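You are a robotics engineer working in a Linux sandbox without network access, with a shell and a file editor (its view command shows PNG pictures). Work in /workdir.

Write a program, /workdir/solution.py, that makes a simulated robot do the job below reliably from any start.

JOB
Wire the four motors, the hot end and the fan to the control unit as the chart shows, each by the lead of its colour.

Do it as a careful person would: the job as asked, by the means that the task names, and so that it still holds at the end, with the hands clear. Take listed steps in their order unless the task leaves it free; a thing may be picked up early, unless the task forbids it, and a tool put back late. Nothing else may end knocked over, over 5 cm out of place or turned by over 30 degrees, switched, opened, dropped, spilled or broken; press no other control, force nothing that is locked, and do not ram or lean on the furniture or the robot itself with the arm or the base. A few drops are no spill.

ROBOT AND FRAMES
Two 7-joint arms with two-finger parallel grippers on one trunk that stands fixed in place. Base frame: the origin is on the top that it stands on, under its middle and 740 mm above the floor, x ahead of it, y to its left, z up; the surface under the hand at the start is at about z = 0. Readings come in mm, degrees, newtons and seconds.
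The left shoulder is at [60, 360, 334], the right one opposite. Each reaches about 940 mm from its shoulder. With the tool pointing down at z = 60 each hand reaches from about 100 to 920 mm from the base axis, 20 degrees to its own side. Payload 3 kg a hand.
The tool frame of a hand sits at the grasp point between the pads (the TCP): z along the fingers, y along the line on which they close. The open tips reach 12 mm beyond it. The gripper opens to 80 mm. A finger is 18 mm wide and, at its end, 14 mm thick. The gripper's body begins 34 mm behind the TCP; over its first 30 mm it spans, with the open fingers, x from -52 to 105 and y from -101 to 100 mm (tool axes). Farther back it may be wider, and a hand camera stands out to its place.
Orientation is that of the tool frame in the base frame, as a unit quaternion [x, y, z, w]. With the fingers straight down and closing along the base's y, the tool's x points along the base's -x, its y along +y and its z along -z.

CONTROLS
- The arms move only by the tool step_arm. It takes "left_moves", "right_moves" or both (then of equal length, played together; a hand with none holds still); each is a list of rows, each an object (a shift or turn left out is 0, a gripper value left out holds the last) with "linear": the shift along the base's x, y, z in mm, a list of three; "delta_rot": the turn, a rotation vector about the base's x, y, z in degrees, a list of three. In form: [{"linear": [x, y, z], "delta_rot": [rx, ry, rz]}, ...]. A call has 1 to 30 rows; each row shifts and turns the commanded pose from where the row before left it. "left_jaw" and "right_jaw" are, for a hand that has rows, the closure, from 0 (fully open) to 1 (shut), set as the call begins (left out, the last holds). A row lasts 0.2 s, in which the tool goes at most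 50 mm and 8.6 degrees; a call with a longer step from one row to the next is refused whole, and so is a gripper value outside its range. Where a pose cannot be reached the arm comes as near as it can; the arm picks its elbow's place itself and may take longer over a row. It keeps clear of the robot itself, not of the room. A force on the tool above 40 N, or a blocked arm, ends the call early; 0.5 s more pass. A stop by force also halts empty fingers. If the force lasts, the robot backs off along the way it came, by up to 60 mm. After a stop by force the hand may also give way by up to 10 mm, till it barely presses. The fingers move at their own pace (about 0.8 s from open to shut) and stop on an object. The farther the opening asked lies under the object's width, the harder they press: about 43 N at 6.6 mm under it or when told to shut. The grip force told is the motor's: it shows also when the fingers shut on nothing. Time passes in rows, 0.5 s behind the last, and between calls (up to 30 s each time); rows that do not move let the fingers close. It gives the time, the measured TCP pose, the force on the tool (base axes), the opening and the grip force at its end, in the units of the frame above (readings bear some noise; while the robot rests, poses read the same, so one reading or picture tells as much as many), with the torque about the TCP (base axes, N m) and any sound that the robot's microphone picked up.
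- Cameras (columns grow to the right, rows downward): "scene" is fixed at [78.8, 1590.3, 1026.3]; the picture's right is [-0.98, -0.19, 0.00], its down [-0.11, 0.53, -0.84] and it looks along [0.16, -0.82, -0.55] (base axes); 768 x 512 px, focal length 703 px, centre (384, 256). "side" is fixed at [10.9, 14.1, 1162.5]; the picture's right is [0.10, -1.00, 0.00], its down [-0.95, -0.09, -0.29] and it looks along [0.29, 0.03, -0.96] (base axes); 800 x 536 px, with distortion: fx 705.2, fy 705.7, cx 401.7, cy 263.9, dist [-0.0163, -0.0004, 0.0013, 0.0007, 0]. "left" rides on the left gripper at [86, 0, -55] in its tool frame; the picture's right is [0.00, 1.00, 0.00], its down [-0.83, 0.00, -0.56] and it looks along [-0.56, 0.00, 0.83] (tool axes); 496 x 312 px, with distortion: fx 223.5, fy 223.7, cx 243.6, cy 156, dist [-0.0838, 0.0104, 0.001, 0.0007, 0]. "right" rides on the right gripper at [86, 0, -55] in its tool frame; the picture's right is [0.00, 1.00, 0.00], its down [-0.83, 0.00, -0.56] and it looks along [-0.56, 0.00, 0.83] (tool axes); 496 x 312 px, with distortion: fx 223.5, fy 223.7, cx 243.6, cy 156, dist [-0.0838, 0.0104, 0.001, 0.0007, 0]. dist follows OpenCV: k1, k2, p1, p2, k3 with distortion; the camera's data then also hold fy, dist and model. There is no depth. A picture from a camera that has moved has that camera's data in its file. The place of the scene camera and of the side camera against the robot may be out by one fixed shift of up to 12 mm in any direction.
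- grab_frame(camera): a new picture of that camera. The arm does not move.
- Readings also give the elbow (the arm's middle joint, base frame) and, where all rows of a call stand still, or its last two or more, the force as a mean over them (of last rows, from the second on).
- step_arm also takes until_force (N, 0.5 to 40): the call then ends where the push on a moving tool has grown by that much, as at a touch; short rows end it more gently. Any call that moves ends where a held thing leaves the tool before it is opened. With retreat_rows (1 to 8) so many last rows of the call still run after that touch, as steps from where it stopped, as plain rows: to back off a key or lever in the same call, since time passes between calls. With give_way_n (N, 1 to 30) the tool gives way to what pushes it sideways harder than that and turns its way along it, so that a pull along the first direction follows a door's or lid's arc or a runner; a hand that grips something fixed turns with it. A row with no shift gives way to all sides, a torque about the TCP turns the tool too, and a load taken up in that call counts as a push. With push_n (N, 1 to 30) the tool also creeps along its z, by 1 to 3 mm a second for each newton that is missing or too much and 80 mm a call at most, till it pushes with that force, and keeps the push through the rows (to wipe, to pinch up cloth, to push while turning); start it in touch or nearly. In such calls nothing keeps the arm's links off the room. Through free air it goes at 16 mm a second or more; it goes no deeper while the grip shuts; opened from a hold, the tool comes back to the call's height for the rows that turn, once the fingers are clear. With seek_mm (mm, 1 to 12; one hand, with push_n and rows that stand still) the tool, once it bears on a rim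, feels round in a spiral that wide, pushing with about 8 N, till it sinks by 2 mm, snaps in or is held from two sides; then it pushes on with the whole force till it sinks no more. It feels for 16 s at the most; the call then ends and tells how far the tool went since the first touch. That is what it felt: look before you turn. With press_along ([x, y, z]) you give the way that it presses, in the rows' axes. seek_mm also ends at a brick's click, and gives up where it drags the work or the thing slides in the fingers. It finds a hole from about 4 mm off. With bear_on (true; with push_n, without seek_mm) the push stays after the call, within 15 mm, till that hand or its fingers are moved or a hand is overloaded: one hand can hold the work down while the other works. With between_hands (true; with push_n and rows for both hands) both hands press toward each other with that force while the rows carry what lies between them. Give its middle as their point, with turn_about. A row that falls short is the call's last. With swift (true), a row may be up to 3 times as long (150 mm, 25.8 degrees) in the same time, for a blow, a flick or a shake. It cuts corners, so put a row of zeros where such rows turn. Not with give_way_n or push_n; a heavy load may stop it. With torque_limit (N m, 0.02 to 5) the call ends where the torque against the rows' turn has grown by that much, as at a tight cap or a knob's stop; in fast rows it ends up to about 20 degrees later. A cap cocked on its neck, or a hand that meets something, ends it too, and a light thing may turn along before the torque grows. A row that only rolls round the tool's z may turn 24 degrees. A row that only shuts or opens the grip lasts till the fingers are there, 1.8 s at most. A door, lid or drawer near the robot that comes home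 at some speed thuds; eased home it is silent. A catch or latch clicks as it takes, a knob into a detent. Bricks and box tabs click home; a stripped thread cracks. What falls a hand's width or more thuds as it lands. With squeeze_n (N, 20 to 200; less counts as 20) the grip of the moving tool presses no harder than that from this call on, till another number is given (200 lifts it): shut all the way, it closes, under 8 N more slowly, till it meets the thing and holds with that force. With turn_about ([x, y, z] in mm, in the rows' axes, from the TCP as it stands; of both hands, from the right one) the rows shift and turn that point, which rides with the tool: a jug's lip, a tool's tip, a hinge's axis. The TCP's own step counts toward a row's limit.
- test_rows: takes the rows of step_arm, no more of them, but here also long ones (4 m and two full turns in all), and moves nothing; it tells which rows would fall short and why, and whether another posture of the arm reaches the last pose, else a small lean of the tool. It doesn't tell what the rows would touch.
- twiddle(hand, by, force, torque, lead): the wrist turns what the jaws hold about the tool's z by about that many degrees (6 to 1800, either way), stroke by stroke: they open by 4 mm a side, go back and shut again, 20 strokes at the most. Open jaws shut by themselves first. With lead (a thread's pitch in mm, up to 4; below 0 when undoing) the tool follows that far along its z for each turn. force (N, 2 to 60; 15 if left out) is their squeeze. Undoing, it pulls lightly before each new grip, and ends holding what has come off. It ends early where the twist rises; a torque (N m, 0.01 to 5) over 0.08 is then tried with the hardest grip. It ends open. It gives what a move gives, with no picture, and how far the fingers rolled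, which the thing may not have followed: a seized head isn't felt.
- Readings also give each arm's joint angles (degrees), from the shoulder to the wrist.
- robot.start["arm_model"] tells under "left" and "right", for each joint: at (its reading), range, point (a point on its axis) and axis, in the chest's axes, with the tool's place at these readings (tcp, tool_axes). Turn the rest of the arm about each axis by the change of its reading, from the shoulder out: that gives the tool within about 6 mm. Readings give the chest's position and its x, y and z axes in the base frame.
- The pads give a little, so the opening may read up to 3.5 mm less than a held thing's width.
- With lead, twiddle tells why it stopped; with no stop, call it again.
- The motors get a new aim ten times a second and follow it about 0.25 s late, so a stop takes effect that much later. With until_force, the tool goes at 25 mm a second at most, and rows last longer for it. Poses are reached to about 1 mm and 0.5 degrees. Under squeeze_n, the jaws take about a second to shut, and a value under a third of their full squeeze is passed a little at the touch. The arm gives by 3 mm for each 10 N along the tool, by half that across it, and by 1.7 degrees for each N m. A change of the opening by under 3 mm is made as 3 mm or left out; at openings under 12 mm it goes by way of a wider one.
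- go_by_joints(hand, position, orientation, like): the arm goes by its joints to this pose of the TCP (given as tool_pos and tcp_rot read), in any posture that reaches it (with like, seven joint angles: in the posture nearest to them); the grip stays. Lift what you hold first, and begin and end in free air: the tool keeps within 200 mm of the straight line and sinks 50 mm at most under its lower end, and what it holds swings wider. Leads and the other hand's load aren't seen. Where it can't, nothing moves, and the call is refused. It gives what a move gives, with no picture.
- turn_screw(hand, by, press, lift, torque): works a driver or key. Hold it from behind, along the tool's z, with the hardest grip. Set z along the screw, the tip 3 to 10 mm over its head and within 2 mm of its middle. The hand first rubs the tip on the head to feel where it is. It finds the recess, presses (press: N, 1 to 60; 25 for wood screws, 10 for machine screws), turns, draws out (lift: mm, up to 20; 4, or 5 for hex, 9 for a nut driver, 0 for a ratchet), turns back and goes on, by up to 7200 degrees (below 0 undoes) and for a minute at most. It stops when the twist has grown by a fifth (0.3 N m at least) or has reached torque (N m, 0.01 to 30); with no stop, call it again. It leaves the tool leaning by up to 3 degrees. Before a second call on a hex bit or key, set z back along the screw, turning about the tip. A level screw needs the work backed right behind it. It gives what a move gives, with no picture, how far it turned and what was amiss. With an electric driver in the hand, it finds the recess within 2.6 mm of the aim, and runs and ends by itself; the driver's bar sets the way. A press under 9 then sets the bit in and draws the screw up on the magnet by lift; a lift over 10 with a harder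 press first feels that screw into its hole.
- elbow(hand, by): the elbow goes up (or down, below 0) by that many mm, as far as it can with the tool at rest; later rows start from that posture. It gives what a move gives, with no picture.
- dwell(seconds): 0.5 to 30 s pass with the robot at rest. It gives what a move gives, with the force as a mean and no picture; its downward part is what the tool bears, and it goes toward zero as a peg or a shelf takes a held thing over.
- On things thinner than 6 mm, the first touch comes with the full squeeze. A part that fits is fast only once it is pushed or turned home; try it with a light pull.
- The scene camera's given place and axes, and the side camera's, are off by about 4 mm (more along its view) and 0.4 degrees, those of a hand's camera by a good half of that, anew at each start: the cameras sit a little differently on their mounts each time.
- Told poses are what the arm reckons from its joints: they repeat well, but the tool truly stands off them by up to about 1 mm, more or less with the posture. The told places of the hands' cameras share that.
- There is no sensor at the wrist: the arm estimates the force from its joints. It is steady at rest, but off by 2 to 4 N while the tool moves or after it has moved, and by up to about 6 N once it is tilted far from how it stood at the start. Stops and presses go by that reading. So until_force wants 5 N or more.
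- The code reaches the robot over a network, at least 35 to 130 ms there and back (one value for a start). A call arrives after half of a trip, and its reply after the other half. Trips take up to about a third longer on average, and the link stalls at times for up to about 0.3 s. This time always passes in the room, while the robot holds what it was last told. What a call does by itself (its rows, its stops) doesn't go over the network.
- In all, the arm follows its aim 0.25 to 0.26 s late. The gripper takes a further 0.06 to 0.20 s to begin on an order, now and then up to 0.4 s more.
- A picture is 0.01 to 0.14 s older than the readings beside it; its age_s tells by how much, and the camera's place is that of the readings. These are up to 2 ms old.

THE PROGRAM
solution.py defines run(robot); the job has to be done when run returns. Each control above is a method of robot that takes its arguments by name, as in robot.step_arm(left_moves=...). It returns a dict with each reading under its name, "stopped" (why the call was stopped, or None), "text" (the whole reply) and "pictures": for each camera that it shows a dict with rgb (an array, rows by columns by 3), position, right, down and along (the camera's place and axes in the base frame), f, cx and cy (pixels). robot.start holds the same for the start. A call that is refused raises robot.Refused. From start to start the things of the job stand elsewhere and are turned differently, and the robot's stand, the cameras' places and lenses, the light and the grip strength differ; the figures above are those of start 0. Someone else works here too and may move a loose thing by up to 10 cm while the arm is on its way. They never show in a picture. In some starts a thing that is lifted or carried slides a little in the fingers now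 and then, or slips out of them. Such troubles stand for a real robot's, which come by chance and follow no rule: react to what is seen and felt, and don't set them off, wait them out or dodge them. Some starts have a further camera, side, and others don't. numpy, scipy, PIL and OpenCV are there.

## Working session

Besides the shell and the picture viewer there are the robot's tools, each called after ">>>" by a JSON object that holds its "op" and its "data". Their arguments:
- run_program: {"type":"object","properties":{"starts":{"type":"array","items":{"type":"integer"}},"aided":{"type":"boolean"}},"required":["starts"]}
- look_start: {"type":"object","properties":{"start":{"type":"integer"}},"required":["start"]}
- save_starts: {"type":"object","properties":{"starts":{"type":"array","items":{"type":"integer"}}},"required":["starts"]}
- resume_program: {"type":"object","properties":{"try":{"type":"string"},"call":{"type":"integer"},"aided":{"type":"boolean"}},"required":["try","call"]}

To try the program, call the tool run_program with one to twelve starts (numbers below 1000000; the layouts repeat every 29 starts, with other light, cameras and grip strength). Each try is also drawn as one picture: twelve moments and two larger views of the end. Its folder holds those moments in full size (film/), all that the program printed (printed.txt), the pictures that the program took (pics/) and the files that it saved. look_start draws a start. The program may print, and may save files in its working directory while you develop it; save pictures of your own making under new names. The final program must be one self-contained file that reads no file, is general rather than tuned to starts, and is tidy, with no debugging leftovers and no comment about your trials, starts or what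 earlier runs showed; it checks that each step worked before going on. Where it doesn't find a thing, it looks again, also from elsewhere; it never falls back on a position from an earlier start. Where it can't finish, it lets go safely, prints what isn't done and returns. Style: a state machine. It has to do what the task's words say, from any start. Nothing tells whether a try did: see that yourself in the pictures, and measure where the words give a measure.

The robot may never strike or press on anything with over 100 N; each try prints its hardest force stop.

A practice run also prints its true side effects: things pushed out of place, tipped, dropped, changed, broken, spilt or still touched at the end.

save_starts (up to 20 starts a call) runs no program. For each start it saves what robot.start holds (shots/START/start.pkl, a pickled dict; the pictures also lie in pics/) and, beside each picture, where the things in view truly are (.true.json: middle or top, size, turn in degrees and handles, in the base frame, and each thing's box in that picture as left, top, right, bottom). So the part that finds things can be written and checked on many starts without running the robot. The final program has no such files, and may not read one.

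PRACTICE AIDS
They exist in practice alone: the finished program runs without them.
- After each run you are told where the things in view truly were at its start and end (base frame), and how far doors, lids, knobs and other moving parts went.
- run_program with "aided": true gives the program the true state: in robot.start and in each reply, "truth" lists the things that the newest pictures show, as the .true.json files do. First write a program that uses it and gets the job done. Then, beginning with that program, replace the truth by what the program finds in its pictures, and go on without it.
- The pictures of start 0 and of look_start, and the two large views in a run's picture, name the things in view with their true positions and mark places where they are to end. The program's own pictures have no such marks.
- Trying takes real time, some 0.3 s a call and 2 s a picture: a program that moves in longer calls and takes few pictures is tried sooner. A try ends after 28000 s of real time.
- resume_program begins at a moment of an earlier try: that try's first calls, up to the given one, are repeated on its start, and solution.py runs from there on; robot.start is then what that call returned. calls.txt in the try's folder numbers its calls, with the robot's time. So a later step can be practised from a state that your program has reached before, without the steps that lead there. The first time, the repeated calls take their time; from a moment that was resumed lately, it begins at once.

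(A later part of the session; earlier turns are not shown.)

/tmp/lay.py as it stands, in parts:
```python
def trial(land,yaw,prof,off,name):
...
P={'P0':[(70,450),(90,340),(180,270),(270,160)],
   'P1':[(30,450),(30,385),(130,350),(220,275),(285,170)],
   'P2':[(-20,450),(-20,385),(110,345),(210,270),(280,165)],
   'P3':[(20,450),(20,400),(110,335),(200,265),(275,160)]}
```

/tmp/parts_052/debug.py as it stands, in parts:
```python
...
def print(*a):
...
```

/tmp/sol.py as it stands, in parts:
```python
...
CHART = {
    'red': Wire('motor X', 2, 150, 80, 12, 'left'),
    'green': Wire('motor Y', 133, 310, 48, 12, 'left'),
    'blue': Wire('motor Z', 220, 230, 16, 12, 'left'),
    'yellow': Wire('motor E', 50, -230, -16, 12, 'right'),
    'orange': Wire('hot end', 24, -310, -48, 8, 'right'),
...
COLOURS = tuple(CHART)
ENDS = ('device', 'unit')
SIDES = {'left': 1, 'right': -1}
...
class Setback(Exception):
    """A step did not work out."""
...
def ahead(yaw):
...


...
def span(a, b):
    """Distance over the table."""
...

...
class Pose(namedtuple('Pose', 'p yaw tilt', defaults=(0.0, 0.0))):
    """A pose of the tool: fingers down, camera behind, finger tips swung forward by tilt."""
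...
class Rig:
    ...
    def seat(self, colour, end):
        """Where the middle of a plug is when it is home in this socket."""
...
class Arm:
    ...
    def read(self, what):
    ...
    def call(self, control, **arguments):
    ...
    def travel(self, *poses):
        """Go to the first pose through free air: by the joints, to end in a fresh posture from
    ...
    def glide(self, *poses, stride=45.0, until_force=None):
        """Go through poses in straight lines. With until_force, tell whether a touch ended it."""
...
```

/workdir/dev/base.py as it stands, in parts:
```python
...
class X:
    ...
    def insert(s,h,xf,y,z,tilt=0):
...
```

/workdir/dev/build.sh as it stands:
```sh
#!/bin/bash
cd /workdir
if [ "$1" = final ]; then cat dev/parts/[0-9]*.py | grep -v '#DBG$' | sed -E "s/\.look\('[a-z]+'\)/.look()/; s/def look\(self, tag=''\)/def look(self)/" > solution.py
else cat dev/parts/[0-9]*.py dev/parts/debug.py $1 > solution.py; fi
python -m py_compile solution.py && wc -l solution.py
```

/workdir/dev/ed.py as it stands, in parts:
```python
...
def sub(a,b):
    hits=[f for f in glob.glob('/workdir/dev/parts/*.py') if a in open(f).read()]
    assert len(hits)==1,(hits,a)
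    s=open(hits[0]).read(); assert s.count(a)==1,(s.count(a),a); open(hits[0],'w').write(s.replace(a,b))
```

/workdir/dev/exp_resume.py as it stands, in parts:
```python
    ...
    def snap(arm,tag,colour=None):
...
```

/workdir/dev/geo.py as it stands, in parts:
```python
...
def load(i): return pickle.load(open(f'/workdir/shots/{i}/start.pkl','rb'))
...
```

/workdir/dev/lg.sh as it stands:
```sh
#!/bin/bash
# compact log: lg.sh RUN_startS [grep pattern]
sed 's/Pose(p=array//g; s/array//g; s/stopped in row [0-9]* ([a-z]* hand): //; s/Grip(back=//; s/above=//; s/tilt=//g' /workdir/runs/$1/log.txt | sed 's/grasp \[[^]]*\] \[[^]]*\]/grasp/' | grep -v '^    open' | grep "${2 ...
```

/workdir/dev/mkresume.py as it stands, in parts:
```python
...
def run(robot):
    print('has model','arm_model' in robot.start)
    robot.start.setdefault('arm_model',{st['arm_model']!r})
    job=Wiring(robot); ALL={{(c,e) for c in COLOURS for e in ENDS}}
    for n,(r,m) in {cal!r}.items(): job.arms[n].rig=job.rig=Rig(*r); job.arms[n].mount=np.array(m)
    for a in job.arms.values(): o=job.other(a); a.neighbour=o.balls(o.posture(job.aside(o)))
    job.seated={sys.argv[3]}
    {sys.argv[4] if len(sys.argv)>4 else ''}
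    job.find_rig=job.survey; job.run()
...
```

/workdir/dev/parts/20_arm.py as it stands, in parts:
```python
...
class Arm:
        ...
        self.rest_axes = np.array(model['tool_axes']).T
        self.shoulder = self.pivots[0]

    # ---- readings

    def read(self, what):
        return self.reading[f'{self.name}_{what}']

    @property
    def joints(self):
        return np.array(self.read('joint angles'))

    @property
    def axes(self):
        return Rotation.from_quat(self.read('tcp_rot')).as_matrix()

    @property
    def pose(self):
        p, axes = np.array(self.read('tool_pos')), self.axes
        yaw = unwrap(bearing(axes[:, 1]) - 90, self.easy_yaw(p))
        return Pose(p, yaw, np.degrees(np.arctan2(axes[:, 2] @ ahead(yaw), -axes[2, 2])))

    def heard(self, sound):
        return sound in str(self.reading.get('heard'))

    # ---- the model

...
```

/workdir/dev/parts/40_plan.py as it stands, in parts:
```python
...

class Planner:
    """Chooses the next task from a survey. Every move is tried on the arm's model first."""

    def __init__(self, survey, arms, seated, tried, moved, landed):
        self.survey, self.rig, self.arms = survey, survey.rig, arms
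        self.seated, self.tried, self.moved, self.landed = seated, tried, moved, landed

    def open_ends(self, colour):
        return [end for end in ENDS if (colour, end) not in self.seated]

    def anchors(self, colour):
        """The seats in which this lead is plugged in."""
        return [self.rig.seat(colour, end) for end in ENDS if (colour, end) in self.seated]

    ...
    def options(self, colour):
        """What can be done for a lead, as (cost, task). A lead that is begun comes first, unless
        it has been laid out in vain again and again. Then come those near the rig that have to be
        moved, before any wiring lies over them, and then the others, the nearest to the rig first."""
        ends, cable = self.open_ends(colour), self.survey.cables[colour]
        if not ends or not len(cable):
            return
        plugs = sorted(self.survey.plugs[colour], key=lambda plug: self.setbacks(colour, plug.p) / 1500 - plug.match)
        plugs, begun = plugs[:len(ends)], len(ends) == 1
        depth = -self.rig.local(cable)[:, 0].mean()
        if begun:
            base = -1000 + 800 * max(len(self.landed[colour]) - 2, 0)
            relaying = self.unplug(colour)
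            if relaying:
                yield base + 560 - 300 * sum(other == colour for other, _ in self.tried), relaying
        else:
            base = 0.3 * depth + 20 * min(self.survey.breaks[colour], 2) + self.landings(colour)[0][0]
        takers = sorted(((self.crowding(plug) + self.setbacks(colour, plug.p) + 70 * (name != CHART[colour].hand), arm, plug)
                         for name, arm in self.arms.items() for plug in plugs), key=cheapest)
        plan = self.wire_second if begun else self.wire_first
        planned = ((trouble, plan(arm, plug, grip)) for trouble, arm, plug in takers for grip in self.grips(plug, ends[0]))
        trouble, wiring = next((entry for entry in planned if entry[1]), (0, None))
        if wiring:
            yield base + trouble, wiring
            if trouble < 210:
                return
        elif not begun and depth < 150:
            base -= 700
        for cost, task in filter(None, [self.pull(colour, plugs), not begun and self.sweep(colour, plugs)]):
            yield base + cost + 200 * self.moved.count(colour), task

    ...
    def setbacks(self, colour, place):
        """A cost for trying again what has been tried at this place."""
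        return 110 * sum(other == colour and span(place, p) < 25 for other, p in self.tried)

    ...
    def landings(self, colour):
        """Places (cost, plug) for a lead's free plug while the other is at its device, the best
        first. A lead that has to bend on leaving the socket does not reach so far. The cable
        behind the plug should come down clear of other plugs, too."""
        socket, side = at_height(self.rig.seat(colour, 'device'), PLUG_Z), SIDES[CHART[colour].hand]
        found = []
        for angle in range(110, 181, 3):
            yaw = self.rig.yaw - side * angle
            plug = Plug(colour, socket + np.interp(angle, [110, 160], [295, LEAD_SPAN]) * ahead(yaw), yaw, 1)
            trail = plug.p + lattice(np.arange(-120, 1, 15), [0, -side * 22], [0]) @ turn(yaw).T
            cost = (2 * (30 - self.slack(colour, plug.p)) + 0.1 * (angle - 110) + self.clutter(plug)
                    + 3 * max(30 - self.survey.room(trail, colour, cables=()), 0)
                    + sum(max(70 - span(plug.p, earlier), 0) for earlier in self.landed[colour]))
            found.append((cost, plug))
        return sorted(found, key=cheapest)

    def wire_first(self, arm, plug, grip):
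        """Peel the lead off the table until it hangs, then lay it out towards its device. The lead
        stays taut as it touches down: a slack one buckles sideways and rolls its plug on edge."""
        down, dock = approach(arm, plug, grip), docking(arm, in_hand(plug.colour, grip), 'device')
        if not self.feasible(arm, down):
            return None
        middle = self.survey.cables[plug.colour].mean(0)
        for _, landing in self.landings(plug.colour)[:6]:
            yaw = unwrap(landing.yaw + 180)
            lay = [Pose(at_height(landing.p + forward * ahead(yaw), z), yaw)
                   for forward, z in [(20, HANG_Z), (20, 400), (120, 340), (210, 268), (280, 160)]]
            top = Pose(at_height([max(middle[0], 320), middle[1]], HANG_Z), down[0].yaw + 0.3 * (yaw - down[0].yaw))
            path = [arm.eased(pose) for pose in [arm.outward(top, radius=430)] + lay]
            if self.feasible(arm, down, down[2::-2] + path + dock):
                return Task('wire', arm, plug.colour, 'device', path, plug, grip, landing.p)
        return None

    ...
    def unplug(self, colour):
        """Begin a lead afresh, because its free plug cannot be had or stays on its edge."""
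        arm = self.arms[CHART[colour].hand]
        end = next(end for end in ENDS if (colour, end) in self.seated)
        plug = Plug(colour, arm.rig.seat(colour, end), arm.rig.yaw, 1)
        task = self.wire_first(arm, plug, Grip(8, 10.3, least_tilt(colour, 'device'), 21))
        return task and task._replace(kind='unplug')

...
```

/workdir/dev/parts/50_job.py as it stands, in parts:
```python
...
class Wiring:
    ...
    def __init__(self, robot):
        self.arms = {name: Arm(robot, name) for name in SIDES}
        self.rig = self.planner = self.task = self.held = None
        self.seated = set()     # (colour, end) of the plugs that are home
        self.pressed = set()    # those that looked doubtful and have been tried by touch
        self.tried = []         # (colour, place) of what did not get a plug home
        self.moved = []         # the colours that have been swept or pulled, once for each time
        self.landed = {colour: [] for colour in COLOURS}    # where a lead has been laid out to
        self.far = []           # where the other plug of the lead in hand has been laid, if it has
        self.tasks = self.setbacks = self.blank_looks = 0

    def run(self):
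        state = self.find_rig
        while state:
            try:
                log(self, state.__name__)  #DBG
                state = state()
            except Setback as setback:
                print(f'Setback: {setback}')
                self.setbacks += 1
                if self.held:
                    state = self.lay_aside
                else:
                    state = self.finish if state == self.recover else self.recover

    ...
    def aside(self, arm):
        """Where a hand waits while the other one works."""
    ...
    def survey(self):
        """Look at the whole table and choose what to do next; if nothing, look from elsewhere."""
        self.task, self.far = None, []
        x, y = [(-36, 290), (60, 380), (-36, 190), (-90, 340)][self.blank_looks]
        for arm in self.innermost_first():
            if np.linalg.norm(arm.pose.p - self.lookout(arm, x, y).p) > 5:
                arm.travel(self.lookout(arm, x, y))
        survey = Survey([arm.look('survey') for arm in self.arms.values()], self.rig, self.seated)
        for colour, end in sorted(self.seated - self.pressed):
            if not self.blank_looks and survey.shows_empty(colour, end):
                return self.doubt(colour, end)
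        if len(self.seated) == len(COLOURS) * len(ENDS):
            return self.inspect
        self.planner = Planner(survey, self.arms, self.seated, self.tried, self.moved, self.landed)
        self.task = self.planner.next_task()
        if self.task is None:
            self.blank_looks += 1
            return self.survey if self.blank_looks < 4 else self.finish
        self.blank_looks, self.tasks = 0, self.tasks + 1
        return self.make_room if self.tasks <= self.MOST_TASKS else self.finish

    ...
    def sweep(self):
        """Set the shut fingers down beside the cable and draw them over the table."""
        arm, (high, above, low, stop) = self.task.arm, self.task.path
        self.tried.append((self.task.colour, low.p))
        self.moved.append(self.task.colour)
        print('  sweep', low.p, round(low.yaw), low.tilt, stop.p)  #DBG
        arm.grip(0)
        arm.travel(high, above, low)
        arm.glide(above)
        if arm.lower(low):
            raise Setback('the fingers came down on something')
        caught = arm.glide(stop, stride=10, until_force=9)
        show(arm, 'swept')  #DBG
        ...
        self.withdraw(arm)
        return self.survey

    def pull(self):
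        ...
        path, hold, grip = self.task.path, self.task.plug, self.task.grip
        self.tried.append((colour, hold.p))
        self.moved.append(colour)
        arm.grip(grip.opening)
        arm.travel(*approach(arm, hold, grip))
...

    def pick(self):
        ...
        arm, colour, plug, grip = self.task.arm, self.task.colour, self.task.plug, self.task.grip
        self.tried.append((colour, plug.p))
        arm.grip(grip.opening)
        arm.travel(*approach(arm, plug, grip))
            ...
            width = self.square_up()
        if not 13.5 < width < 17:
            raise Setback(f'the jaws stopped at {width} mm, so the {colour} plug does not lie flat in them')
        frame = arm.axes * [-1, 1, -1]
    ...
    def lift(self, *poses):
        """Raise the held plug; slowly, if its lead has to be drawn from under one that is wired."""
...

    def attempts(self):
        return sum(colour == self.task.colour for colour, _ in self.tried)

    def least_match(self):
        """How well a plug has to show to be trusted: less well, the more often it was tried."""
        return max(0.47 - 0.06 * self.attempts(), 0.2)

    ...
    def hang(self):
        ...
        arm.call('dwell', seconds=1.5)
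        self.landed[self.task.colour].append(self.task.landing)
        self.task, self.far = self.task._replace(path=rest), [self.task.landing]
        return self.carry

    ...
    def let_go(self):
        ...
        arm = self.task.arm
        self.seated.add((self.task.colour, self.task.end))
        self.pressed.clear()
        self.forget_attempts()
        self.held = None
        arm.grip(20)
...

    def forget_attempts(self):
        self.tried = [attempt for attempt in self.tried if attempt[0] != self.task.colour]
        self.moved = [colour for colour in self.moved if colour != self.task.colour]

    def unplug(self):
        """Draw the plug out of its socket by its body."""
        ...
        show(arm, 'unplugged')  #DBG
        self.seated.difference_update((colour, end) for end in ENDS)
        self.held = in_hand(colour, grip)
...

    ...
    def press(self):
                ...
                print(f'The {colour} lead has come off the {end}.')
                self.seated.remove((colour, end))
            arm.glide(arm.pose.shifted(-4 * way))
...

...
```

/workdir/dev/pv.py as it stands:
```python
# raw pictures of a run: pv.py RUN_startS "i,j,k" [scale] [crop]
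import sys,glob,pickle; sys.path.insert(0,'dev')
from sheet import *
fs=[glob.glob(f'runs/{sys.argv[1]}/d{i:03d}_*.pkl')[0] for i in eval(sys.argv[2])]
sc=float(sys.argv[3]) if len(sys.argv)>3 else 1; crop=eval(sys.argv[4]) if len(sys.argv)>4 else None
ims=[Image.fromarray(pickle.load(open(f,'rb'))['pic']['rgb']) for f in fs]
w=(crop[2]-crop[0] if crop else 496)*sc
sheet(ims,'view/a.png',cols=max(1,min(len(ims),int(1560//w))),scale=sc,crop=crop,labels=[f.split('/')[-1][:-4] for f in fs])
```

>>> {"op": "resume_program", "data": {"try": "041_start339", "call": 111, "aided": true}}

```text
start 339: the program ran to its end; ended at 1910 s after 992 calls; force stops 0; side effects: none; picture: runs/062_start339/film.png
truly, at the start (base frame, mm): red lead middle [302.0, 361.0, 3.0]; red plug middle [234.0, 191.0, 6.0], turned 158.0 degrees; red plug middle [369.0, 531.0, 6.0], turned -22.0 degrees; green lead middle [371.0, 225.0, 3.0]; green plug middle [396.0, 46.0, 6.0], turned -177.0 degrees; green plug middle [302.0, 391.0, 6.0], turned 31.0 degrees; blue lead middle [351.0, 237.0, 4.0]; blue plug middle [316.0, 59.0, 6.0], turned 171.0 degrees; blue plug middle [365.0, 418.0, 6.0], turned 5.0 degrees; yellow lead middle [223.0, -228.0, 3.0]; yellow plug middle [239.0, -410.0, 6.0], turned -175.0 degrees; yellow plug middle [208.0, -46.0, 6.0], turned 5.0 degrees; orange lead middle [289.0, -220.0, 3.0]; orange plug middle [279.0, -403.0, 6.0], turned 177.0 degrees; orange plug middle [299.0, -37.0, 6.0], turned -3.0 degrees; purple lead middle [440.0, -210.0, 3.0]
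truly, at the end (base frame, mm): red lead middle [359.0, 151.0, 15.0]; red plug middle [454.0, 120.0, 35.0], turned -88.0 degrees; red plug middle [454.0, 190.0, 36.0], turned -90.0 degrees; green lead middle [385.0, 221.0, 25.0]; green plug middle [454.0, 350.0, 36.0], turned -89.0 degrees; green plug middle [454.0, 88.0, 36.0], turned -90.0 degrees; blue lead middle [372.0, 163.0, 20.0]; blue plug middle [454.0, 270.0, 36.0], turned -89.0 degrees; blue plug middle [454.0, 56.0, 36.0], turned -91.0 degrees; yellow lead middle [373.0, -83.0, 18.0]; yellow plug middle [454.0, 24.0, 36.0], turned -90.0 degrees; yellow plug middle [454.0, -190.0, 36.0], turned -92.0 degrees; orange lead middle [386.0, -137.0, 21.0]; orange plug middle [454.0, -9.0, 36.0], turned -88.0 degrees; orange plug middle [454.0, -270.0, 36.0], turned -91.0 degrees; purple lead middle [398.0, -19.0, 25.0]
so the purple plug does not lie flat in them
Setback: the jaws stopped at 10.4 mm, so the purple plug does not lie flat in them
Setback: the jaws stopped at 17.8 mm, so the purple plug does not lie flat in them
Setback: the jaws stopped at 10.4 mm, so the purple plug does not lie flat in them
Setback: the jaws stopped at 10.4 mm, so the purple plug does not lie flat in them
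Setback: the jaws stopped at 10.4 mm, so the purple plug does not lie flat in them
Setback: the purple plug does not show clearly
Setback: the jaws stopped at 10.4 mm, so the purple plug does not lie flat in them
Setback: the jaws stopped at 10.4 mm, so the purple plug does not lie flat in them
Setback: the jaws stopped at 10.4 mm, so the purple plug does not lie flat in them
Setback: the jaws stopped at 10.4 mm, so the purple plug does not lie flat in them
Setback: the jaws stopped at 10.4 mm, so the purple plug does not lie flat in them
Setback: the jaws stopped at 10.4 mm, so the purple plug does not lie flat in them
Setback: the jaws stopped at 10.4 mm, so the purple plug does not lie flat in them
Setback: the jaws stopped at 10.4 mm, so the purple plug does not lie flat in them
Setback: the jaws stopped at 10.4 mm, so the purple plug does not lie flat in them
Setback: the jaws stopped at 10.4 mm, so the purple plug does not lie flat in them
Setback: the jaws stopped at 10.4 mm, so the purple plug does not lie flat in them
Setback: the jaws stopped at 10.4 mm, so the purple plug does not lie flat in them
Setback: the jaws stopped at 10.4 mm, so the purple plug does not lie flat in them
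Setback: the jaws stopped at 10.4 mm, so the purple plug does not lie flat in them
Setback: the jaws stopped at 10.4 mm, so the purple plug does not lie flat in them
Setback: the jaws stopped at 10.4 mm, so the purple plug does not lie flat in them
Setback: the jaws stopped at 10.4 mm, so the purple plug does not lie flat in them
Setback: the jaws stopped at 10.4 mm, so the purple plug does not lie flat in them
Setback: the jaws stopped at 10.4 mm, so the purple plug does not lie flat in them
Setback: the jaws stopped at 10.4 mm, so the purple plug does not lie flat in them
Setback: the jaws stopped at 10.4 mm, so the purple plug does not lie flat in them
Setback: the jaws stopped at 10.4 mm, so the purple plug does not lie flat in them
Setback: the jaws stopped at 10.4 mm, so the purple plug does not lie flat in them
finish t 1902.5 real 2841 d 246 seated 11
Not done: purple lead at the control unit
```

```bash
cd /workdir; dev/lg.sh 062_start339 'plan\|Setback\|aside\|unplugged\|grasp' 150 | sed -E 's/\) [0-9], 1.*opening=[0-9]*\)/)/; s/F \[.*\] w/w/' | head -60
```

```text
  plan right purple unit -1000 (([246.,  83.]), 170.0) None
    grasp [250.3  85.2  17.9] 164.5 -0.6 w 10.4  
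Setback: the jaws stopped at 10.4 mm, so the purple plug does not lie flat in them
  plan right purple unit -890 (([244.,  85.]), 170.0) None
    grasp [248.6  85.9  17.9] 164.2 -1.2 w 10.4  
Setback: the jaws stopped at 10.4 mm, so the purple plug does not lie flat in them
  plan right purple unplug -1040 (([ 455., -111.]), 0.03424657134537299) [323.  158.7   5.5]
    unplugged [ 423.  -110.3   47.6] -0.0 12.0 w 15.2  pop
  plan right purple unit -1000 (([358., 124.]), 140.0) None
    grasp [361.3 125.4  18.5] 137.7 -0.2 w 10.4  
Setback: the jaws stopped at 10.4 mm, so the purple plug does not lie flat in them
  plan right purple unit -890 (([358., 125.]), 140.0) None
    grasp [361.6 126.4  19.7] 135.0 -1.5 w 10.4  
Setback: the jaws stopped at 10.4 mm, so the purple plug does not lie flat in them
  plan right purple unplug -1040 (([ 455., -111.]), 0.03424657134537299) [293.  147.5   5.5]
    unplugged [ 421.8 -110.4   47.6] 0.2 12.1 w 15.2  pop
  plan right purple unit -200 (([345., 114.]), 150.0) None
    grasp [348.2 115.7  19.2] 145.8 0.1 w 10.4  
Setback: the jaws stopped at 10.4 mm, so the purple plug does not lie flat in them
  plan right purple unit -90 (([345., 114.]), 150.0) None
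    grasp [348.1 116.1  18.2] 145.4 0.0 w 10.4  
Setback: the jaws stopped at 10.4 mm, so the purple plug does not lie flat in them
  plan right purple unplug -240 (([ 455., -111.]), 0.03424657134537299) [353.6 166.4   5.5]
    unplugged [ 422.5 -110.1   48. ] -0.3 12.3 w 15.2  pop
  plan left red device 321 (([369., 529.]), 70.0) [323.2 -80.2   5.5]
    grasp [369.3 529.4  15.3] 68.4 -0.3 w 15.2  
  plan left red unit -1000 (([289., -61.]), -70.0) None
    grasp [285.5 -55.9  16.5] -74.1 -1.0 w 15.2  
  plan left blue device 332 (([366., 406.]), 80.0) [223.   53.2   5.5]
    grasp [368.7 403.8  17.2] 87.4 -0.8 w 15.2  
Setback: the blue lead is caught, or has slipped
  plan left blue device 333 (([285.,  73.]), -120.0) [223.   53.2   5.5]
    grasp [284.9  79.6  20.8] -117.2 -4.2 w 15.2  
  plan left blue unit -1000 (([194.,  43.]), -130.0) None
    grasp [193.3  50.3  16.5] -119.0 -0.4 w 15.2  
  plan left green device 111 (([290.,  44.]), -110.0) [264.  105.4   5.5]
    grasp [288.5  50.5  16.5] -102.3 -0.7 w 15.2  
  plan left green unit -1000 (([240.,  92.]), -110.0) None
    grasp [238.9  99.5  17.3] -104.7 -0.7 w 15.2  
  plan right yellow device 324 (([209., -47.]), 100.0) [278.4  60.7   5.5]
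    grasp [207.8 -48.   15.9] 95.5 -0.2 w 15.2  
  plan right yellow unit -1000 (([268.,  29.]), 80.0) None
    grasp [265.8  28.2  15. ] 77.7 -0.5 w 15.2  
  plan right purple unplug 1160 (([ 455., -111.]), 0.03424657134537299) [236.2 115.2   5.5]
    unplugged [ 423.4 -110.9   46.7] 0.0 12.3 w 15.2  pop
  plan right purple unit 1400 (([250.,  96.]), 170.0) None
    grasp [254.5  98.5  18.5] 160.7 0.8 w 10.4  
Setback: the jaws stopped at 10.4 mm, so the purple plug does not lie flat in them
  plan right purple unit 1510 (([250.,  99.]), 160.0) None
    grasp [255.4  98.6  18.8] 160.5 0.3 w 10.4  
Setback: the jaws stopped at 10.4 mm, so the purple plug does not lie flat in them
  plan right purple unplug 1360 (([ 455., -111.]), 0.03424657134537299) [186.1  70.2   5.5]
    unplugged [ 423.2 -110.2   47. ] -0.3 11.8 w 15.2  pop
  plan right purple unit 2200 (([258.,  50.]), -170.0) None
    grasp [263.1  52.7  18.2] 188.6 0.9 w 10.4  
Setback: the jaws stopped at 10.4 mm, so the purple plug does not lie flat in them
  plan right purple unit 2310 (([256.,  55.]), -170.0) None
    grasp [261.7  58.3  18.8] 184.4 0.7 w 10.4  
Setback: the jaws stopped at 10.4 mm, so the purple plug does not lie flat in them
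  plan right purple unplug 2160 (([ 455., -111.]), 0.03424657134537299) [249.9 124.5   5.5]
```

```bash
cd /workdir; cat > /tmp/body.py <<'E'
job.seated={('orange','device'),('orange','unit'),('purple','device')}
C='purple'; A=R
job.survey(); t=job.task=job.planner.unplug(C)
L.travel(job.aside(L)); job.unplug(); job.lift(t.path[0])
spot=np.array([430.,-20,540])
def over(yaw): return Pose(spot+40*ahead(yaw),yaw)
A.glide(over(0)); L.neighbour=np.zeros((0,4))
L.travel(Pose(np.array([430.,90,250]),-90,30)); L.glide(Pose(np.array([430.,45,250]),-90,42))
for y in (-45,-22,0,22,45,68,90):
    A.glide(over(y)); A.call('dwell',seconds=2); snap(L,f'yaw{y}')
A.glide(over(0))
E
python dev/mkexp.py 041 339 /tmp/body.py; dev/build.sh dev/exp_resume.py
```

```text
1498 solution.py
```

>>> {"op": "resume_program", "data": {"try": "041_start339", "call": 111, "aided": true}}

```text
start 339: the program ran to its end; ended at 267 s after 37 calls; force stops 0; side effects: rig purple lead a is still touched; picture: runs/063_start339/film.png
truly, at the start (base frame, mm): red lead middle [302.0, 361.0, 3.0]; red plug middle [234.0, 191.0, 6.0], turned 158.0 degrees; red plug middle [369.0, 531.0, 6.0], turned -22.0 degrees; green lead middle [371.0, 225.0, 3.0]; green plug middle [396.0, 46.0, 6.0], turned -177.0 degrees; green plug middle [302.0, 391.0, 6.0], turned 31.0 degrees; blue lead middle [351.0, 237.0, 4.0]; blue plug middle [316.0, 59.0, 6.0], turned 171.0 degrees; blue plug middle [365.0, 418.0, 6.0], turned 5.0 degrees; yellow lead middle [223.0, -228.0, 3.0]; yellow plug middle [239.0, -410.0, 6.0], turned -175.0 degrees; yellow plug middle [208.0, -46.0, 6.0], turned 5.0 degrees; orange lead middle [289.0, -220.0, 3.0]; orange plug middle [279.0, -403.0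, 6.0], turned 177.0 degrees; orange plug middle [299.0, -37.0, 6.0], turned -3.0 degrees; purple lead middle [440.0, -210.0, 3.0]
truly, at the end (base frame, mm): red lead middle [302.0, 361.0, 3.0]; red plug middle [234.0, 191.0, 6.0], turned 158.0 degrees; red plug middle [369.0, 531.0, 6.0], turned -22.0 degrees; green lead middle [319.0, 216.0, 3.0]; green plug middle [287.0, 38.0, 6.0], turned 170.0 degrees; green plug middle [302.0, 391.0, 6.0], turned 31.0 degrees; blue lead middle [317.0, 231.0, 4.0]; blue plug middle [272.0, 54.0, 6.0], turned 171.0 degrees; blue plug middle [365.0, 408.0, 6.0], turned -11.0 degrees; yellow lead middle [223.0, -228.0, 3.0]; yellow plug middle [239.0, -410.0, 6.0], turned -175.0 degrees; yellow plug middle [208.0, -46.0, 6.0], turned 5.0 degrees; orange lead middle [386.0, -137.0, 23.0]; orange plug middle [454.0, -9.0, 36.0], turned -88.0 degrees; orange plug middle [454.0, -270.0, 36.0], turned -90.0 degrees; purple lead middle [423.0, -15.0, 394.0]
```

```bash
cd /workdir; rm -f view/a.png; python dev/pv.py 063_start339 "3,4,5,6,7,8,9" 1.4 "(165,60,320,230)"
```

```text
(no output)
```

View /workdir/view/a.png

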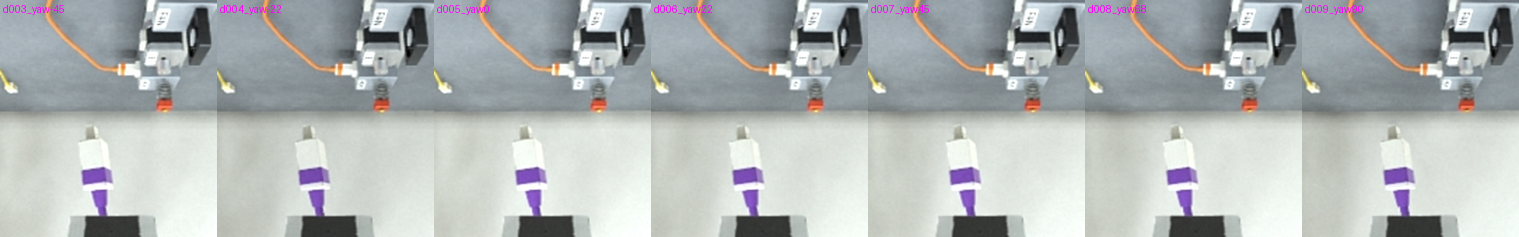

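```bash
cd /workdir; ls runs/063_start339/film | tail -4; tail -32 runs/063_start339/calls.txt | awk '{printf "%s %s %s | ", $1,$2,$4}'; echo; python - <<'E'
from PIL import Image
import glob,pickle,sys
sys.path.insert(0,'dev')
from sheet import *
fs=sorted(glob.glob('runs/063_start339/film/*'))
ims=[Image.open(f).convert('RGB') for f in fs[-1:]]
print(ims[0].size)
ims+= [Image.fromarray(pickle.load(open(f,'rb'))['pic']['rgb']) for f in (glob.glob('runs/063_start339/d009*')[0],)]
W=sum(i.width for i in ims); H=max(i.height for i in ims); o=Image.new('RGB',(W,H)); x=0
for i in ims: o.paste(i,(x,0)); x+=i.width
o.save('view/a.png')
E
```

```text
08_255s.png
09_255s.png
10_267s.png
11_267s.png
117 202.2 step_arm | 118 204.0 step_arm | 119 205.0 step_arm | 120 209.0 step_arm | 121 214.0 step_arm | 122 214.1 grab_frame | 123 227.4 step_arm | 124 228.9 step_arm | 125 233.0 go_by_joints | 126 234.0 step_arm | 127 236.0 step_arm | 128 238.6 dwell | 129 238.7 grab_frame | 130 240.1 step_arm | 131 242.7 dwell | 132 242.8 grab_frame | 133 244.2 step_arm | 134 246.8 dwell | 135 246.8 grab_frame | 136 248.1 step_arm | 137 250.6 dwell | 138 250.7 grab_frame | 139 252.1 step_arm | 140 254.7 dwell | 141 254.8 grab_frame | 142 256.2 step_arm | 143 258.8 dwell | 144 258.9 grab_frame | 145 260.1 step_arm | 146 262.7 dwell | 147 262.8 grab_frame | 148 266.6 step_arm | 
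(640, 400)
```

View /workdir/view/a.png

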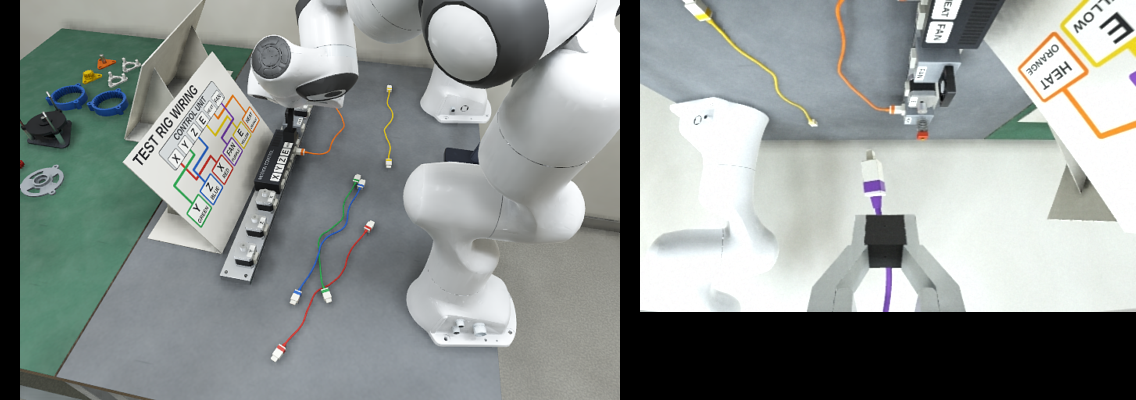

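```bash
cd /workdir; tail -14 runs/052_start339/solution.py | cut -c1-220; grep -v '^       ' runs/052_start339/log.txt | cut -c1-140 | tail -9; python - <<'E'
import pickle,glob,numpy as np
for r in ('052','057','063'):
    fs=sorted(glob.glob(f'runs/{r}_start339/d*_yaw*.pkl')+glob.glob(f'runs/{r}_start339/d*_hang.pkl'))
    D=[pickle.load(open(f,'rb')) for f in fs]
    for d in D:
        t=d['truth']; t=t['things'] if isinstance(t,dict) else t
        print(r,d['tag'],[x['centre'] for x in t if x['name']=='purple lead'],end='; ')
    print()
E
```

```text
        def roll(by):
            n=int(abs(by)/7.5)+1; A.play([{'delta_rot':(ax*by/n).tolist()}]*n)
        roll(by); A.call('dwell',seconds=wait); print('WRING',by,A.read('ft_force'),A.reading['stopped'],A.reading.get('heard'),A.joints,A.read('elbow')); A.look('wrung')
        A.play([{'linear':(-ax*20).tolist()}]*5); roll(-by)
    L.travel(Pose(np.array([470.,370,300]),-100,42))
    grip=Grip(8,10.3,12,21); held=in_hand(C,grip); _,before,home=docking(R,held,'device')
    R.grip(21); R.travel(home.shifted(110*UP),home); R.glide(home.shifted(18*UP)); R.lower(home); print(R.grip(0))
    R.glide(before,stride=1.5); R.glide(before.shifted(100*UP),Pose(np.array([340.,-30,300]),-32),Pose(np.array([274.,57,450]),-32))
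    R.call('dwell',seconds=2); L.look('hang')
    for yaw in (-77,13,58):
        R.glide(Pose(np.array([274.,57,450]),yaw)); R.call('dwell',seconds=2); L.look('hang')
    L.glide(Pose(np.array([470.,370,330]),-115,62))
    for yaw in (58,13,-32,-77):
        R.glide(Pose(np.array([274.,57,450]),yaw)); R.call('dwell',seconds=2); L.look('hang')
15.2
052 hang [[236.0, 88.0, 302.0]]; 052 hang [[268.0, 103.0, 301.0]]; 052 hang [[286.0, 102.0, 301.0]]; 052 hang [[286.0, 102.0, 301.0]]; 052 hang [[286.0, 102.0, 301.0]]; 052 hang [[286.0, 102.0, 301.0]]; 052 hang [[286.0, 102.0, 301.0]]; 052 hang [[286.0, 102.0, 301.0]]; 
057 yaw-45 [[425.0, -20.0, 382.0]]; 057 yaw-22 [[425.0, -20.0, 382.0]]; 057 yaw0 [[426.0, -21.0, 381.0]]; 057 yaw22 [[426.0, -22.0, 382.0]]; 057 yaw45 [[427.0, -22.0, 381.0]]; 057 yaw68 [[430.0, -24.0, 381.0]]; 057 yaw90 [[431.0, -24.0, 382.0]]; 
063 yaw-45 [[423.0, -12.0, 395.0]]; 063 yaw-22 [[424.0, -13.0, 395.0]]; 063 yaw0 [[424.0, -15.0, 395.0]]; 063 yaw22 [[425.0, -15.0, 395.0]]; 063 yaw45 [[426.0, -17.0, 395.0]]; 063 yaw68 [[428.0, -18.0, 394.0]]; 063 yaw90 [[428.0, -18.0, 395.0]]; 
```

```bash
cd /workdir; cat > /tmp/body.py <<'E'
job.seated={('orange','device'),('orange','unit'),('purple','device')}
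C='purple'; A=R
job.survey(); t=job.task=job.planner.unplug(C)
L.travel(job.aside(L)); job.unplug(); job.lift(t.path[0])
spot=np.array([430.,-60,540])
def over(yaw): return Pose(spot+40*ahead(yaw),yaw)
A.glide(over(0)); L.neighbour=np.zeros((0,4))
L.travel(Pose(np.array([430.,130,250]),-90,30)); L.glide(Pose(np.array([430.,50,250]),-90,38))
for y in (-22,0,22,45,68,90):
    A.glide(over(y)); A.call('dwell',seconds=2); snap(L,f'yaw{y}')
A.glide(over(0))
away=Pose(np.array([440.,400,170]),-112,12); near=Pose(np.array([372.,215,130]),-112,5)
L.glide(Pose(np.array([430.,200,250]),-90,20),away)
E
sed 's/    v=L.look(f.{name}_{off}.)/    L.glide(near); v=L.look(f"{name}_{off}"); L.glide(away)/' /tmp/lay.py >> /tmp/body.py; cat >> /tmp/body.py <<'E'
P['P4']=[(20,450),(20,400),(120,340),(210,268),(280,160)]
for name,off in (('P4',0),('P4',60),('P4',90),('P4',120),('P4',0),('P4',180)): trial(t.landing+[20,0,0],-66,P[name],off,name)
E
python dev/mkexp.py 041 339 /tmp/body.py; dev/build.sh dev/exp_resume.py
```

```text
1519 solution.py
```

>>> {"op": "resume_program", "data": {"try": "041_start339", "call": 111, "aided": true}}

```text
start 339: the program ran to its end; ended at 378 s after 78 calls; force stops 0; side effects: rig purple lead a is still touched; picture: runs/064_start339/film.png
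truly, at the start (base frame, mm): red lead middle [302.0, 361.0, 3.0]; red plug middle [234.0, 191.0, 6.0], turned 158.0 degrees; red plug middle [369.0, 531.0, 6.0], turned -22.0 degrees; green lead middle [371.0, 225.0, 3.0]; green plug middle [396.0, 46.0, 6.0], turned -177.0 degrees; green plug middle [302.0, 391.0, 6.0], turned 31.0 degrees; blue lead middle [351.0, 237.0, 4.0]; blue plug middle [316.0, 59.0, 6.0], turned 171.0 degrees; blue plug middle [365.0, 418.0, 6.0], turned 5.0 degrees; yellow lead middle [223.0, -228.0, 3.0]; yellow plug middle [239.0, -410.0, 6.0], turned -175.0 degrees; yellow plug middle [208.0, -46.0, 6.0], turned 5.0 degrees; orange lead middle [289.0, -220.0, 3.0]; orange plug middle [279.0, -403.0, 6.0], turned 177.0 degrees; orange plug middle [299.0, -37.0, 6.0], turned -3.0 degrees; purple lead middle [440.0, -210.0, 3.0]
truly, at the end (base frame, mm): red lead middle [302.0, 361.0, 3.0]; red plug middle [234.0, 191.0, 6.0], turned 158.0 degrees; red plug middle [369.0, 531.0, 6.0], turned -22.0 degrees; green lead middle [319.0, 216.0, 3.0]; green plug middle [287.0, 38.0, 6.0], turned 171.0 degrees; green plug middle [302.0, 391.0, 6.0], turned 31.0 degrees; blue lead middle [318.0, 231.0, 4.0]; blue plug middle [272.0, 54.0, 6.0], turned 170.0 degrees; blue plug middle [365.0, 408.0, 6.0], turned -11.0 degrees; yellow lead middle [223.0, -228.0, 3.0]; yellow plug middle [239.0, -410.0, 6.0], turned -175.0 degrees; yellow plug middle [208.0, -46.0, 6.0], turned 5.0 degrees; orange lead middle [386.0, -137.0, 23.0]; orange plug middle [454.0, -9.0, 36.0], turned -88.0 degrees; orange plug middle [454.0, -270.0, 36.0], turned -91.0 degrees; purple lead middle [378.0, 59.0, 301.0]
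TRIAL P4 0 31 [-36.   6.] yaw 144 flat 0.52 edge 0.51
TRIAL P4 60 60 [-43.  23.] yaw 160 flat 0.52 edge 0.53
TRIAL P4 90 90 [-42.  35.] yaw 152 flat 0.57 edge 0.55
TRIAL P4 120 120 [-56.  41.] yaw 173 flat 0.56 edge 0.50
TRIAL P4 0 31 [-47.  -2.] yaw 147 flat 0.51 edge 0.52
TRIAL P4 180 180 [-13.  -0.] yaw 103 flat 0.54 edge 0.43
```

```bash
cd /workdir; rm -f view/a.png; n=$(ls runs/064_start339/d*.pkl | wc -l); python dev/pv.py 064_start339 "range(3,$n)" 1.4 "(160,60,340,230)"
```

```text
(no output)
```

View /workdir/view/a.png

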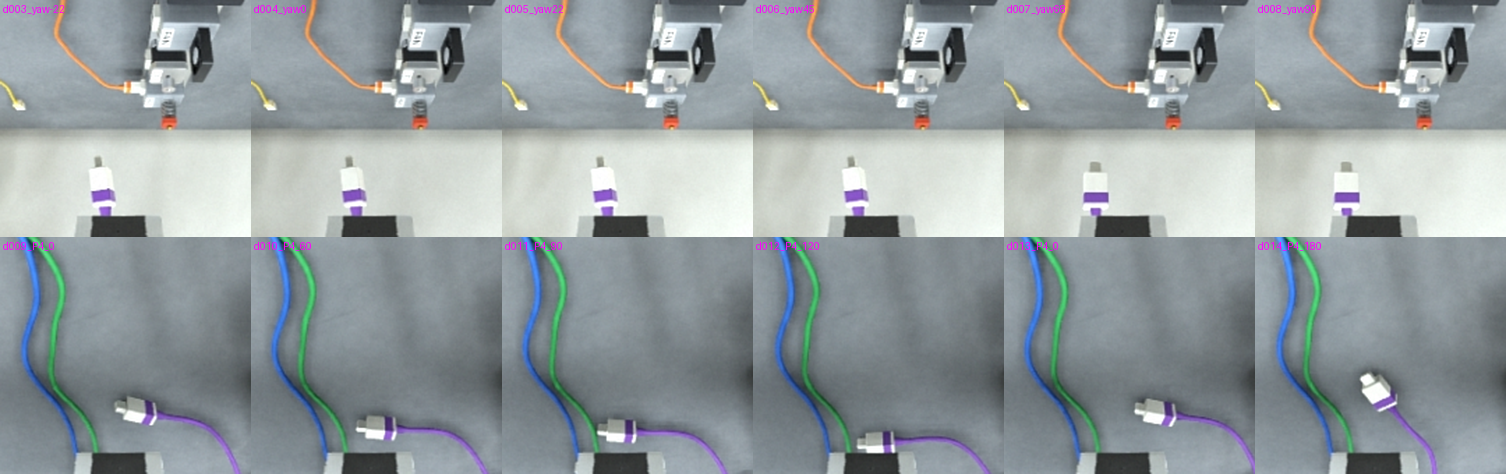

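```bash
cd /workdir; cat > /tmp/e.py <<'E'
import sys,re; sys.path.insert(0,'/workdir/dev')
from ed import sub
sub('''class Planner:
''','''class Record:
    """What has been done to a lead so far."""

    def __init__(self):
        self.seated = set()     # the ends at which it is plugged in
        self.tried = []         # the places of attempts since it last got a plug home
        self.moves = 0          # how often it has been swept or pulled since then
        self.landings = []      # the places to which it has been laid out
        self.on_edge = False    # has a plug been felt to stand on its edge since the last of these?

    def forget_attempts(self):
        self.tried, self.moves = [], 0


class Planner:
''')
sub('''    def __init__(self, survey, arms, seated, tried, moved, landed):
        self.survey, self.rig, self.arms = survey, survey.rig, arms
        self.seated, self.tried, self.moved, self.landed = seated, tried, moved, landed
''','''    def __init__(self, survey, arms, records):
        self.survey, self.rig, self.arms, self.records = survey, survey.rig, arms, records
''')
sub("return [end for end in ENDS if (colour, end) not in self.seated]","return [end for end in ENDS if end not in self.records[colour].seated]")
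sub("return [self.rig.seat(colour, end) for end in ENDS if (colour, end) in self.seated]","return [self.rig.seat(colour, end) for end in self.records[colour].seated]")
sub("        ends, cable = self.open_ends(colour), self.survey.cables[colour]\n","        record, ends, cable = self.records[colour], self.open_ends(colour), self.survey.cables[colour]\n")
sub("max(len(self.landed[colour]) - 2, 0)","max(len(record.landings) - 3, 0)")
sub("300 * sum(other == colour for other, _ in self.tried), relaying","300 * len(record.tried), relaying")
sub("200 * self.moved.count(colour)","200 * record.moves")
sub("return 110 * sum(other == colour and span(place, p) < 25 for other, p in self.tried)","return 110 * sum(span(place, earlier) < 25 for earlier in self.records[colour].tried)")
sub("for earlier in self.landed[colour]))","for earlier in self.records[colour].landings))")
sub("        end = next(end for end in ENDS if (colour, end) in self.seated)\n","        end, = self.records[colour].seated\n")
sub('''        stays taut as it touches down: a slack one buckles sideways and rolls its plug on edge."""
''','''        stays taut as it touches down: a slack one buckles sideways and rolls its plug on edge.
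        A lead keeps such a set, so it is then laid with the hand turned about, to bend it back."""
''')
sub('''        middle = self.survey.cables[plug.colour].mean(0)
''','''        middle = self.survey.cables[plug.colour].mean(0)
        about = -180 * SIDES[CHART[plug.colour].hand] * self.records[plug.colour].on_edge
''')
sub("forward * ahead(yaw), z), yaw)","forward * ahead(yaw), z), yaw + about)")
sub("down[0].yaw + 0.3 * (yaw - down[0].yaw))","0.7 * down[0].yaw + 0.3 * lay[0].yaw)")
# job
old=open('/workdir/dev/parts/50_job.py').read()
a=old.index("        self.seated = set()     # (colour"); b=old.index("        self.tasks = self.setbacks")
sub(old[a:b],'''        self.records = {colour: Record() for colour in COLOURS}
        self.pressed = set()    # (colour, end) of plugs that looked doubtful and have been tried by touch
        self.far = []           # where the other plug of the lead in hand has been laid, if it has
''')
sub('''    def run(self):
''','''    @property
    def seated(self):
        """(colour, end) of the plugs that are home."""
        return {(colour, end) for colour, record in self.records.items() for end in record.seated}

    @property
    def record(self):
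        return self.records[self.task.colour]

    def run(self):
''')
sub("self.arms, self.seated, self.tried, self.moved, self.landed)","self.arms, self.records)")
sub('''        self.tried.append((self.task.colour, low.p))
        self.moved.append(self.task.colour)
''','''        self.record.tried.append(low.p)
        self.record.moves += 1
''')
sub('''        self.tried.append((colour, hold.p))
        self.moved.append(colour)
''','''        self.record.tried.append(hold.p)
        self.record.moves += 1
''')
sub("        self.tried.append((colour, plug.p))\n","        self.record.tried.append(plug.p)\n")
sub('''        if not 13.5 < width < 17:
            raise Setback(f'the jaws stopped''','''        self.record.on_edge |= 9 < width < 12
        if not 13.5 < width < 17:
            raise Setback(f'the jaws stopped''')
sub('''    def attempts(self):
        return sum(colour == self.task.colour for colour, _ in self.tried)

''','')
sub("0.06 * self.attempts()","0.06 * len(self.record.tried)")
sub('''        self.landed[self.task.colour].append(self.task.landing)
''','''        self.record.landings.append(self.task.landing)
        self.record.on_edge = False
''')
sub('''        self.seated.add((self.task.colour, self.task.end))
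        self.pressed.clear()
        self.forget_attempts()
''','''        self.record.seated.add(self.task.end)
        self.record.forget_attempts()
        self.pressed.clear()
''')
sub('''    def forget_attempts(self):
        self.tried = [attempt for attempt in self.tried if attempt[0] != self.task.colour]
        self.moved = [colour for colour in self.moved if colour != self.task.colour]

''','')
sub("        self.forget_attempts()\n        high, _","        self.record.forget_attempts()\n        high, _")
sub("self.seated.difference_update((colour, end) for end in ENDS)","self.record.seated.clear()")
sub("self.seated.remove((colour, end))","self.record.seated.remove(end)")
E
python /tmp/e.py; grep -n "self.tried\|self.moved\|self.landed\|self.seated" dev/parts/[45]*.py | cut -c1-150
sed -i 's/^    job.seated={sys.argv\[3\]}/    for c,e in {sys.argv[3]}: job.records[c].seated.add(e)/' dev/mkresume.py
python dev/mkresume.py 041 339 "{('orange','device'),('orange','unit'),('purple','device')}" "job.records['purple'].landings=[np.array([208.,118,5.5])]; job.MOST_TASKS=4"; dev/build.sh dev/exp_resume.py; grep -n " 168\.[0-9] s\| 225\.[0-9] s" runs/041_start121/calls.txt; grep -n " 346\.[0-9] s\| 400\.[0-9] s" runs/024_start23/calls.txt; grep "plan" runs/041_start121/log.txt | head -4 | cut -c1-40
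```

```text
dev/parts/40_plan.py:62:        self.seated = set()     # the ends at which it is plugged in
dev/parts/40_plan.py:63:        self.tried = []         # the places of attempts since it last got a plug home
dev/parts/40_plan.py:69:        self.tried, self.moves = [], 0
dev/parts/50_job.py:129:        survey = Survey([arm.look('survey') for arm in self.arms.values()], self.rig, self.seated)
dev/parts/50_job.py:130:        for colour, end in sorted(self.seated - self.pressed):
dev/parts/50_job.py:133:        if len(self.seated) == len(COLOURS) * len(ENDS):
dev/parts/50_job.py:347:            for colour, end in sorted(self.seated - self.pressed):
dev/parts/50_job.py:415:                   for colour in COLOURS for end in ENDS if (colour, end) not in self.seated]
1503 solution.py
103:103 168.0 s step_arm
128:128 225.1 s step_arm
190:190 346.0 s step_arm
215:215 400.5 s step_arm
  plan right purple pull -495 (array([ 4
  plan right purple pull -234 (array([ 3
  plan left blue device 47 (array([334.,
  plan left blue unit -975 (array([289.,
```

>>> {"op": "resume_program", "data": {"try": "041_start339", "call": 111, "aided": true}}

```text
start 339: the program ran to its end; ended at 365 s after 82 calls; force stops 0; side effects: none; picture: runs/065_start339/film.png
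truly, at the start (base frame, mm): red lead middle [302.0, 361.0, 3.0]; red plug middle [234.0, 191.0, 6.0], turned 158.0 degrees; red plug middle [369.0, 531.0, 6.0], turned -22.0 degrees; green lead middle [371.0, 225.0, 3.0]; green plug middle [396.0, 46.0, 6.0], turned -177.0 degrees; green plug middle [302.0, 391.0, 6.0], turned 31.0 degrees; blue lead middle [351.0, 237.0, 4.0]; blue plug middle [316.0, 59.0, 6.0], turned 171.0 degrees; blue plug middle [365.0, 418.0, 6.0], turned 5.0 degrees; yellow lead middle [223.0, -228.0, 3.0]; yellow plug middle [239.0, -410.0, 6.0], turned -175.0 degrees; yellow plug middle [208.0, -46.0, 6.0], turned 5.0 degrees; orange lead middle [289.0, -220.0, 3.0]; orange plug middle [279.0, -403.0, 6.0], turned 177.0 degrees; orange plug middle [299.0, -37.0, 6.0], turned -3.0 degrees; purple lead middle [440.0, -210.0, 3.0]
truly, at the end (base frame, mm): red lead middle [302.0, 361.0, 3.0]; red plug middle [234.0, 191.0, 6.0], turned 158.0 degrees; red plug middle [369.0, 531.0, 6.0], turned -22.0 degrees; green lead middle [318.0, 217.0, 3.0]; green plug middle [286.0, 39.0, 6.0], turned 172.0 degrees; green plug middle [302.0, 391.0, 6.0], turned 31.0 degrees; blue lead middle [316.0, 233.0, 4.0]; blue plug middle [271.0, 56.0, 6.0], turned 173.0 degrees; blue plug middle [365.0, 408.0, 6.0], turned -11.0 degrees; yellow lead middle [223.0, -228.0, 3.0]; yellow plug middle [239.0, -410.0, 6.0], turned -175.0 degrees; yellow plug middle [208.0, -46.0, 6.0], turned 5.0 degrees; orange lead middle [387.0, -137.0, 22.0]; orange plug middle [454.0, -9.0, 36.0], turned -88.0 degrees; orange plug middle [454.0, -270.0, 36.0], turned -91.0 degrees; purple lead middle [372.0, -28.0, 17.0]
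has model True
Setback: the jaws stopped at 10.4 mm, so the purple plug does not lie flat in them
Setback: the jaws stopped at 10.4 mm, so the purple plug does not lie flat in them
finish t 357.4 real 285 d 18 seated 3
Not done: red lead at the motor X, red lead at the control unit, green lead at the motor Y, green lead at the control unit, blue lead at the motor Z, blue lead at the control unit, yellow lead at the motor E, yellow lead at the control unit, purple lead at the control unit
```

```bash
cd /workdir; dev/lg.sh 065_start339 'plan\|Setback\|aside\|unplugged\|grasp\|pinch\|pulled' 150 | sed -E 's/\) [0-9], 1.*opening=[0-9]*\)/)/; s/F \[.*\] w/w/' | tail -9;  python dev/svs.py "065:339:3,4" 1.6
```

```text
Setback: the jaws stopped at 10.4 mm, so the purple plug does not lie flat in them
  plan right purple unit -865 (([246.,  84.]), 170.0) None
    grasp [250.6  86.   20.4] 165.1 -0.8 w 10.4  
Setback: the jaws stopped at 10.4 mm, so the purple plug does not lie flat in them
  plan right purple unplug -1040 (([ 455., -111.]), 0.03424657134537299) [323.  158.7   5.5]
    unplugged [ 423.5 -111.5   47.5] 0.1 11.9 w 15.2  pop
  plan right purple unplug -440 (([ 455., -111.]), 0.03424657134537299) [293.  147.5   5.5]
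    unplugged [ 424.  -112.    47.2] -0.2 12.1 w 15.2  pop
  plan right purple unit -455 (([291., 110.]), 150.0) None
```

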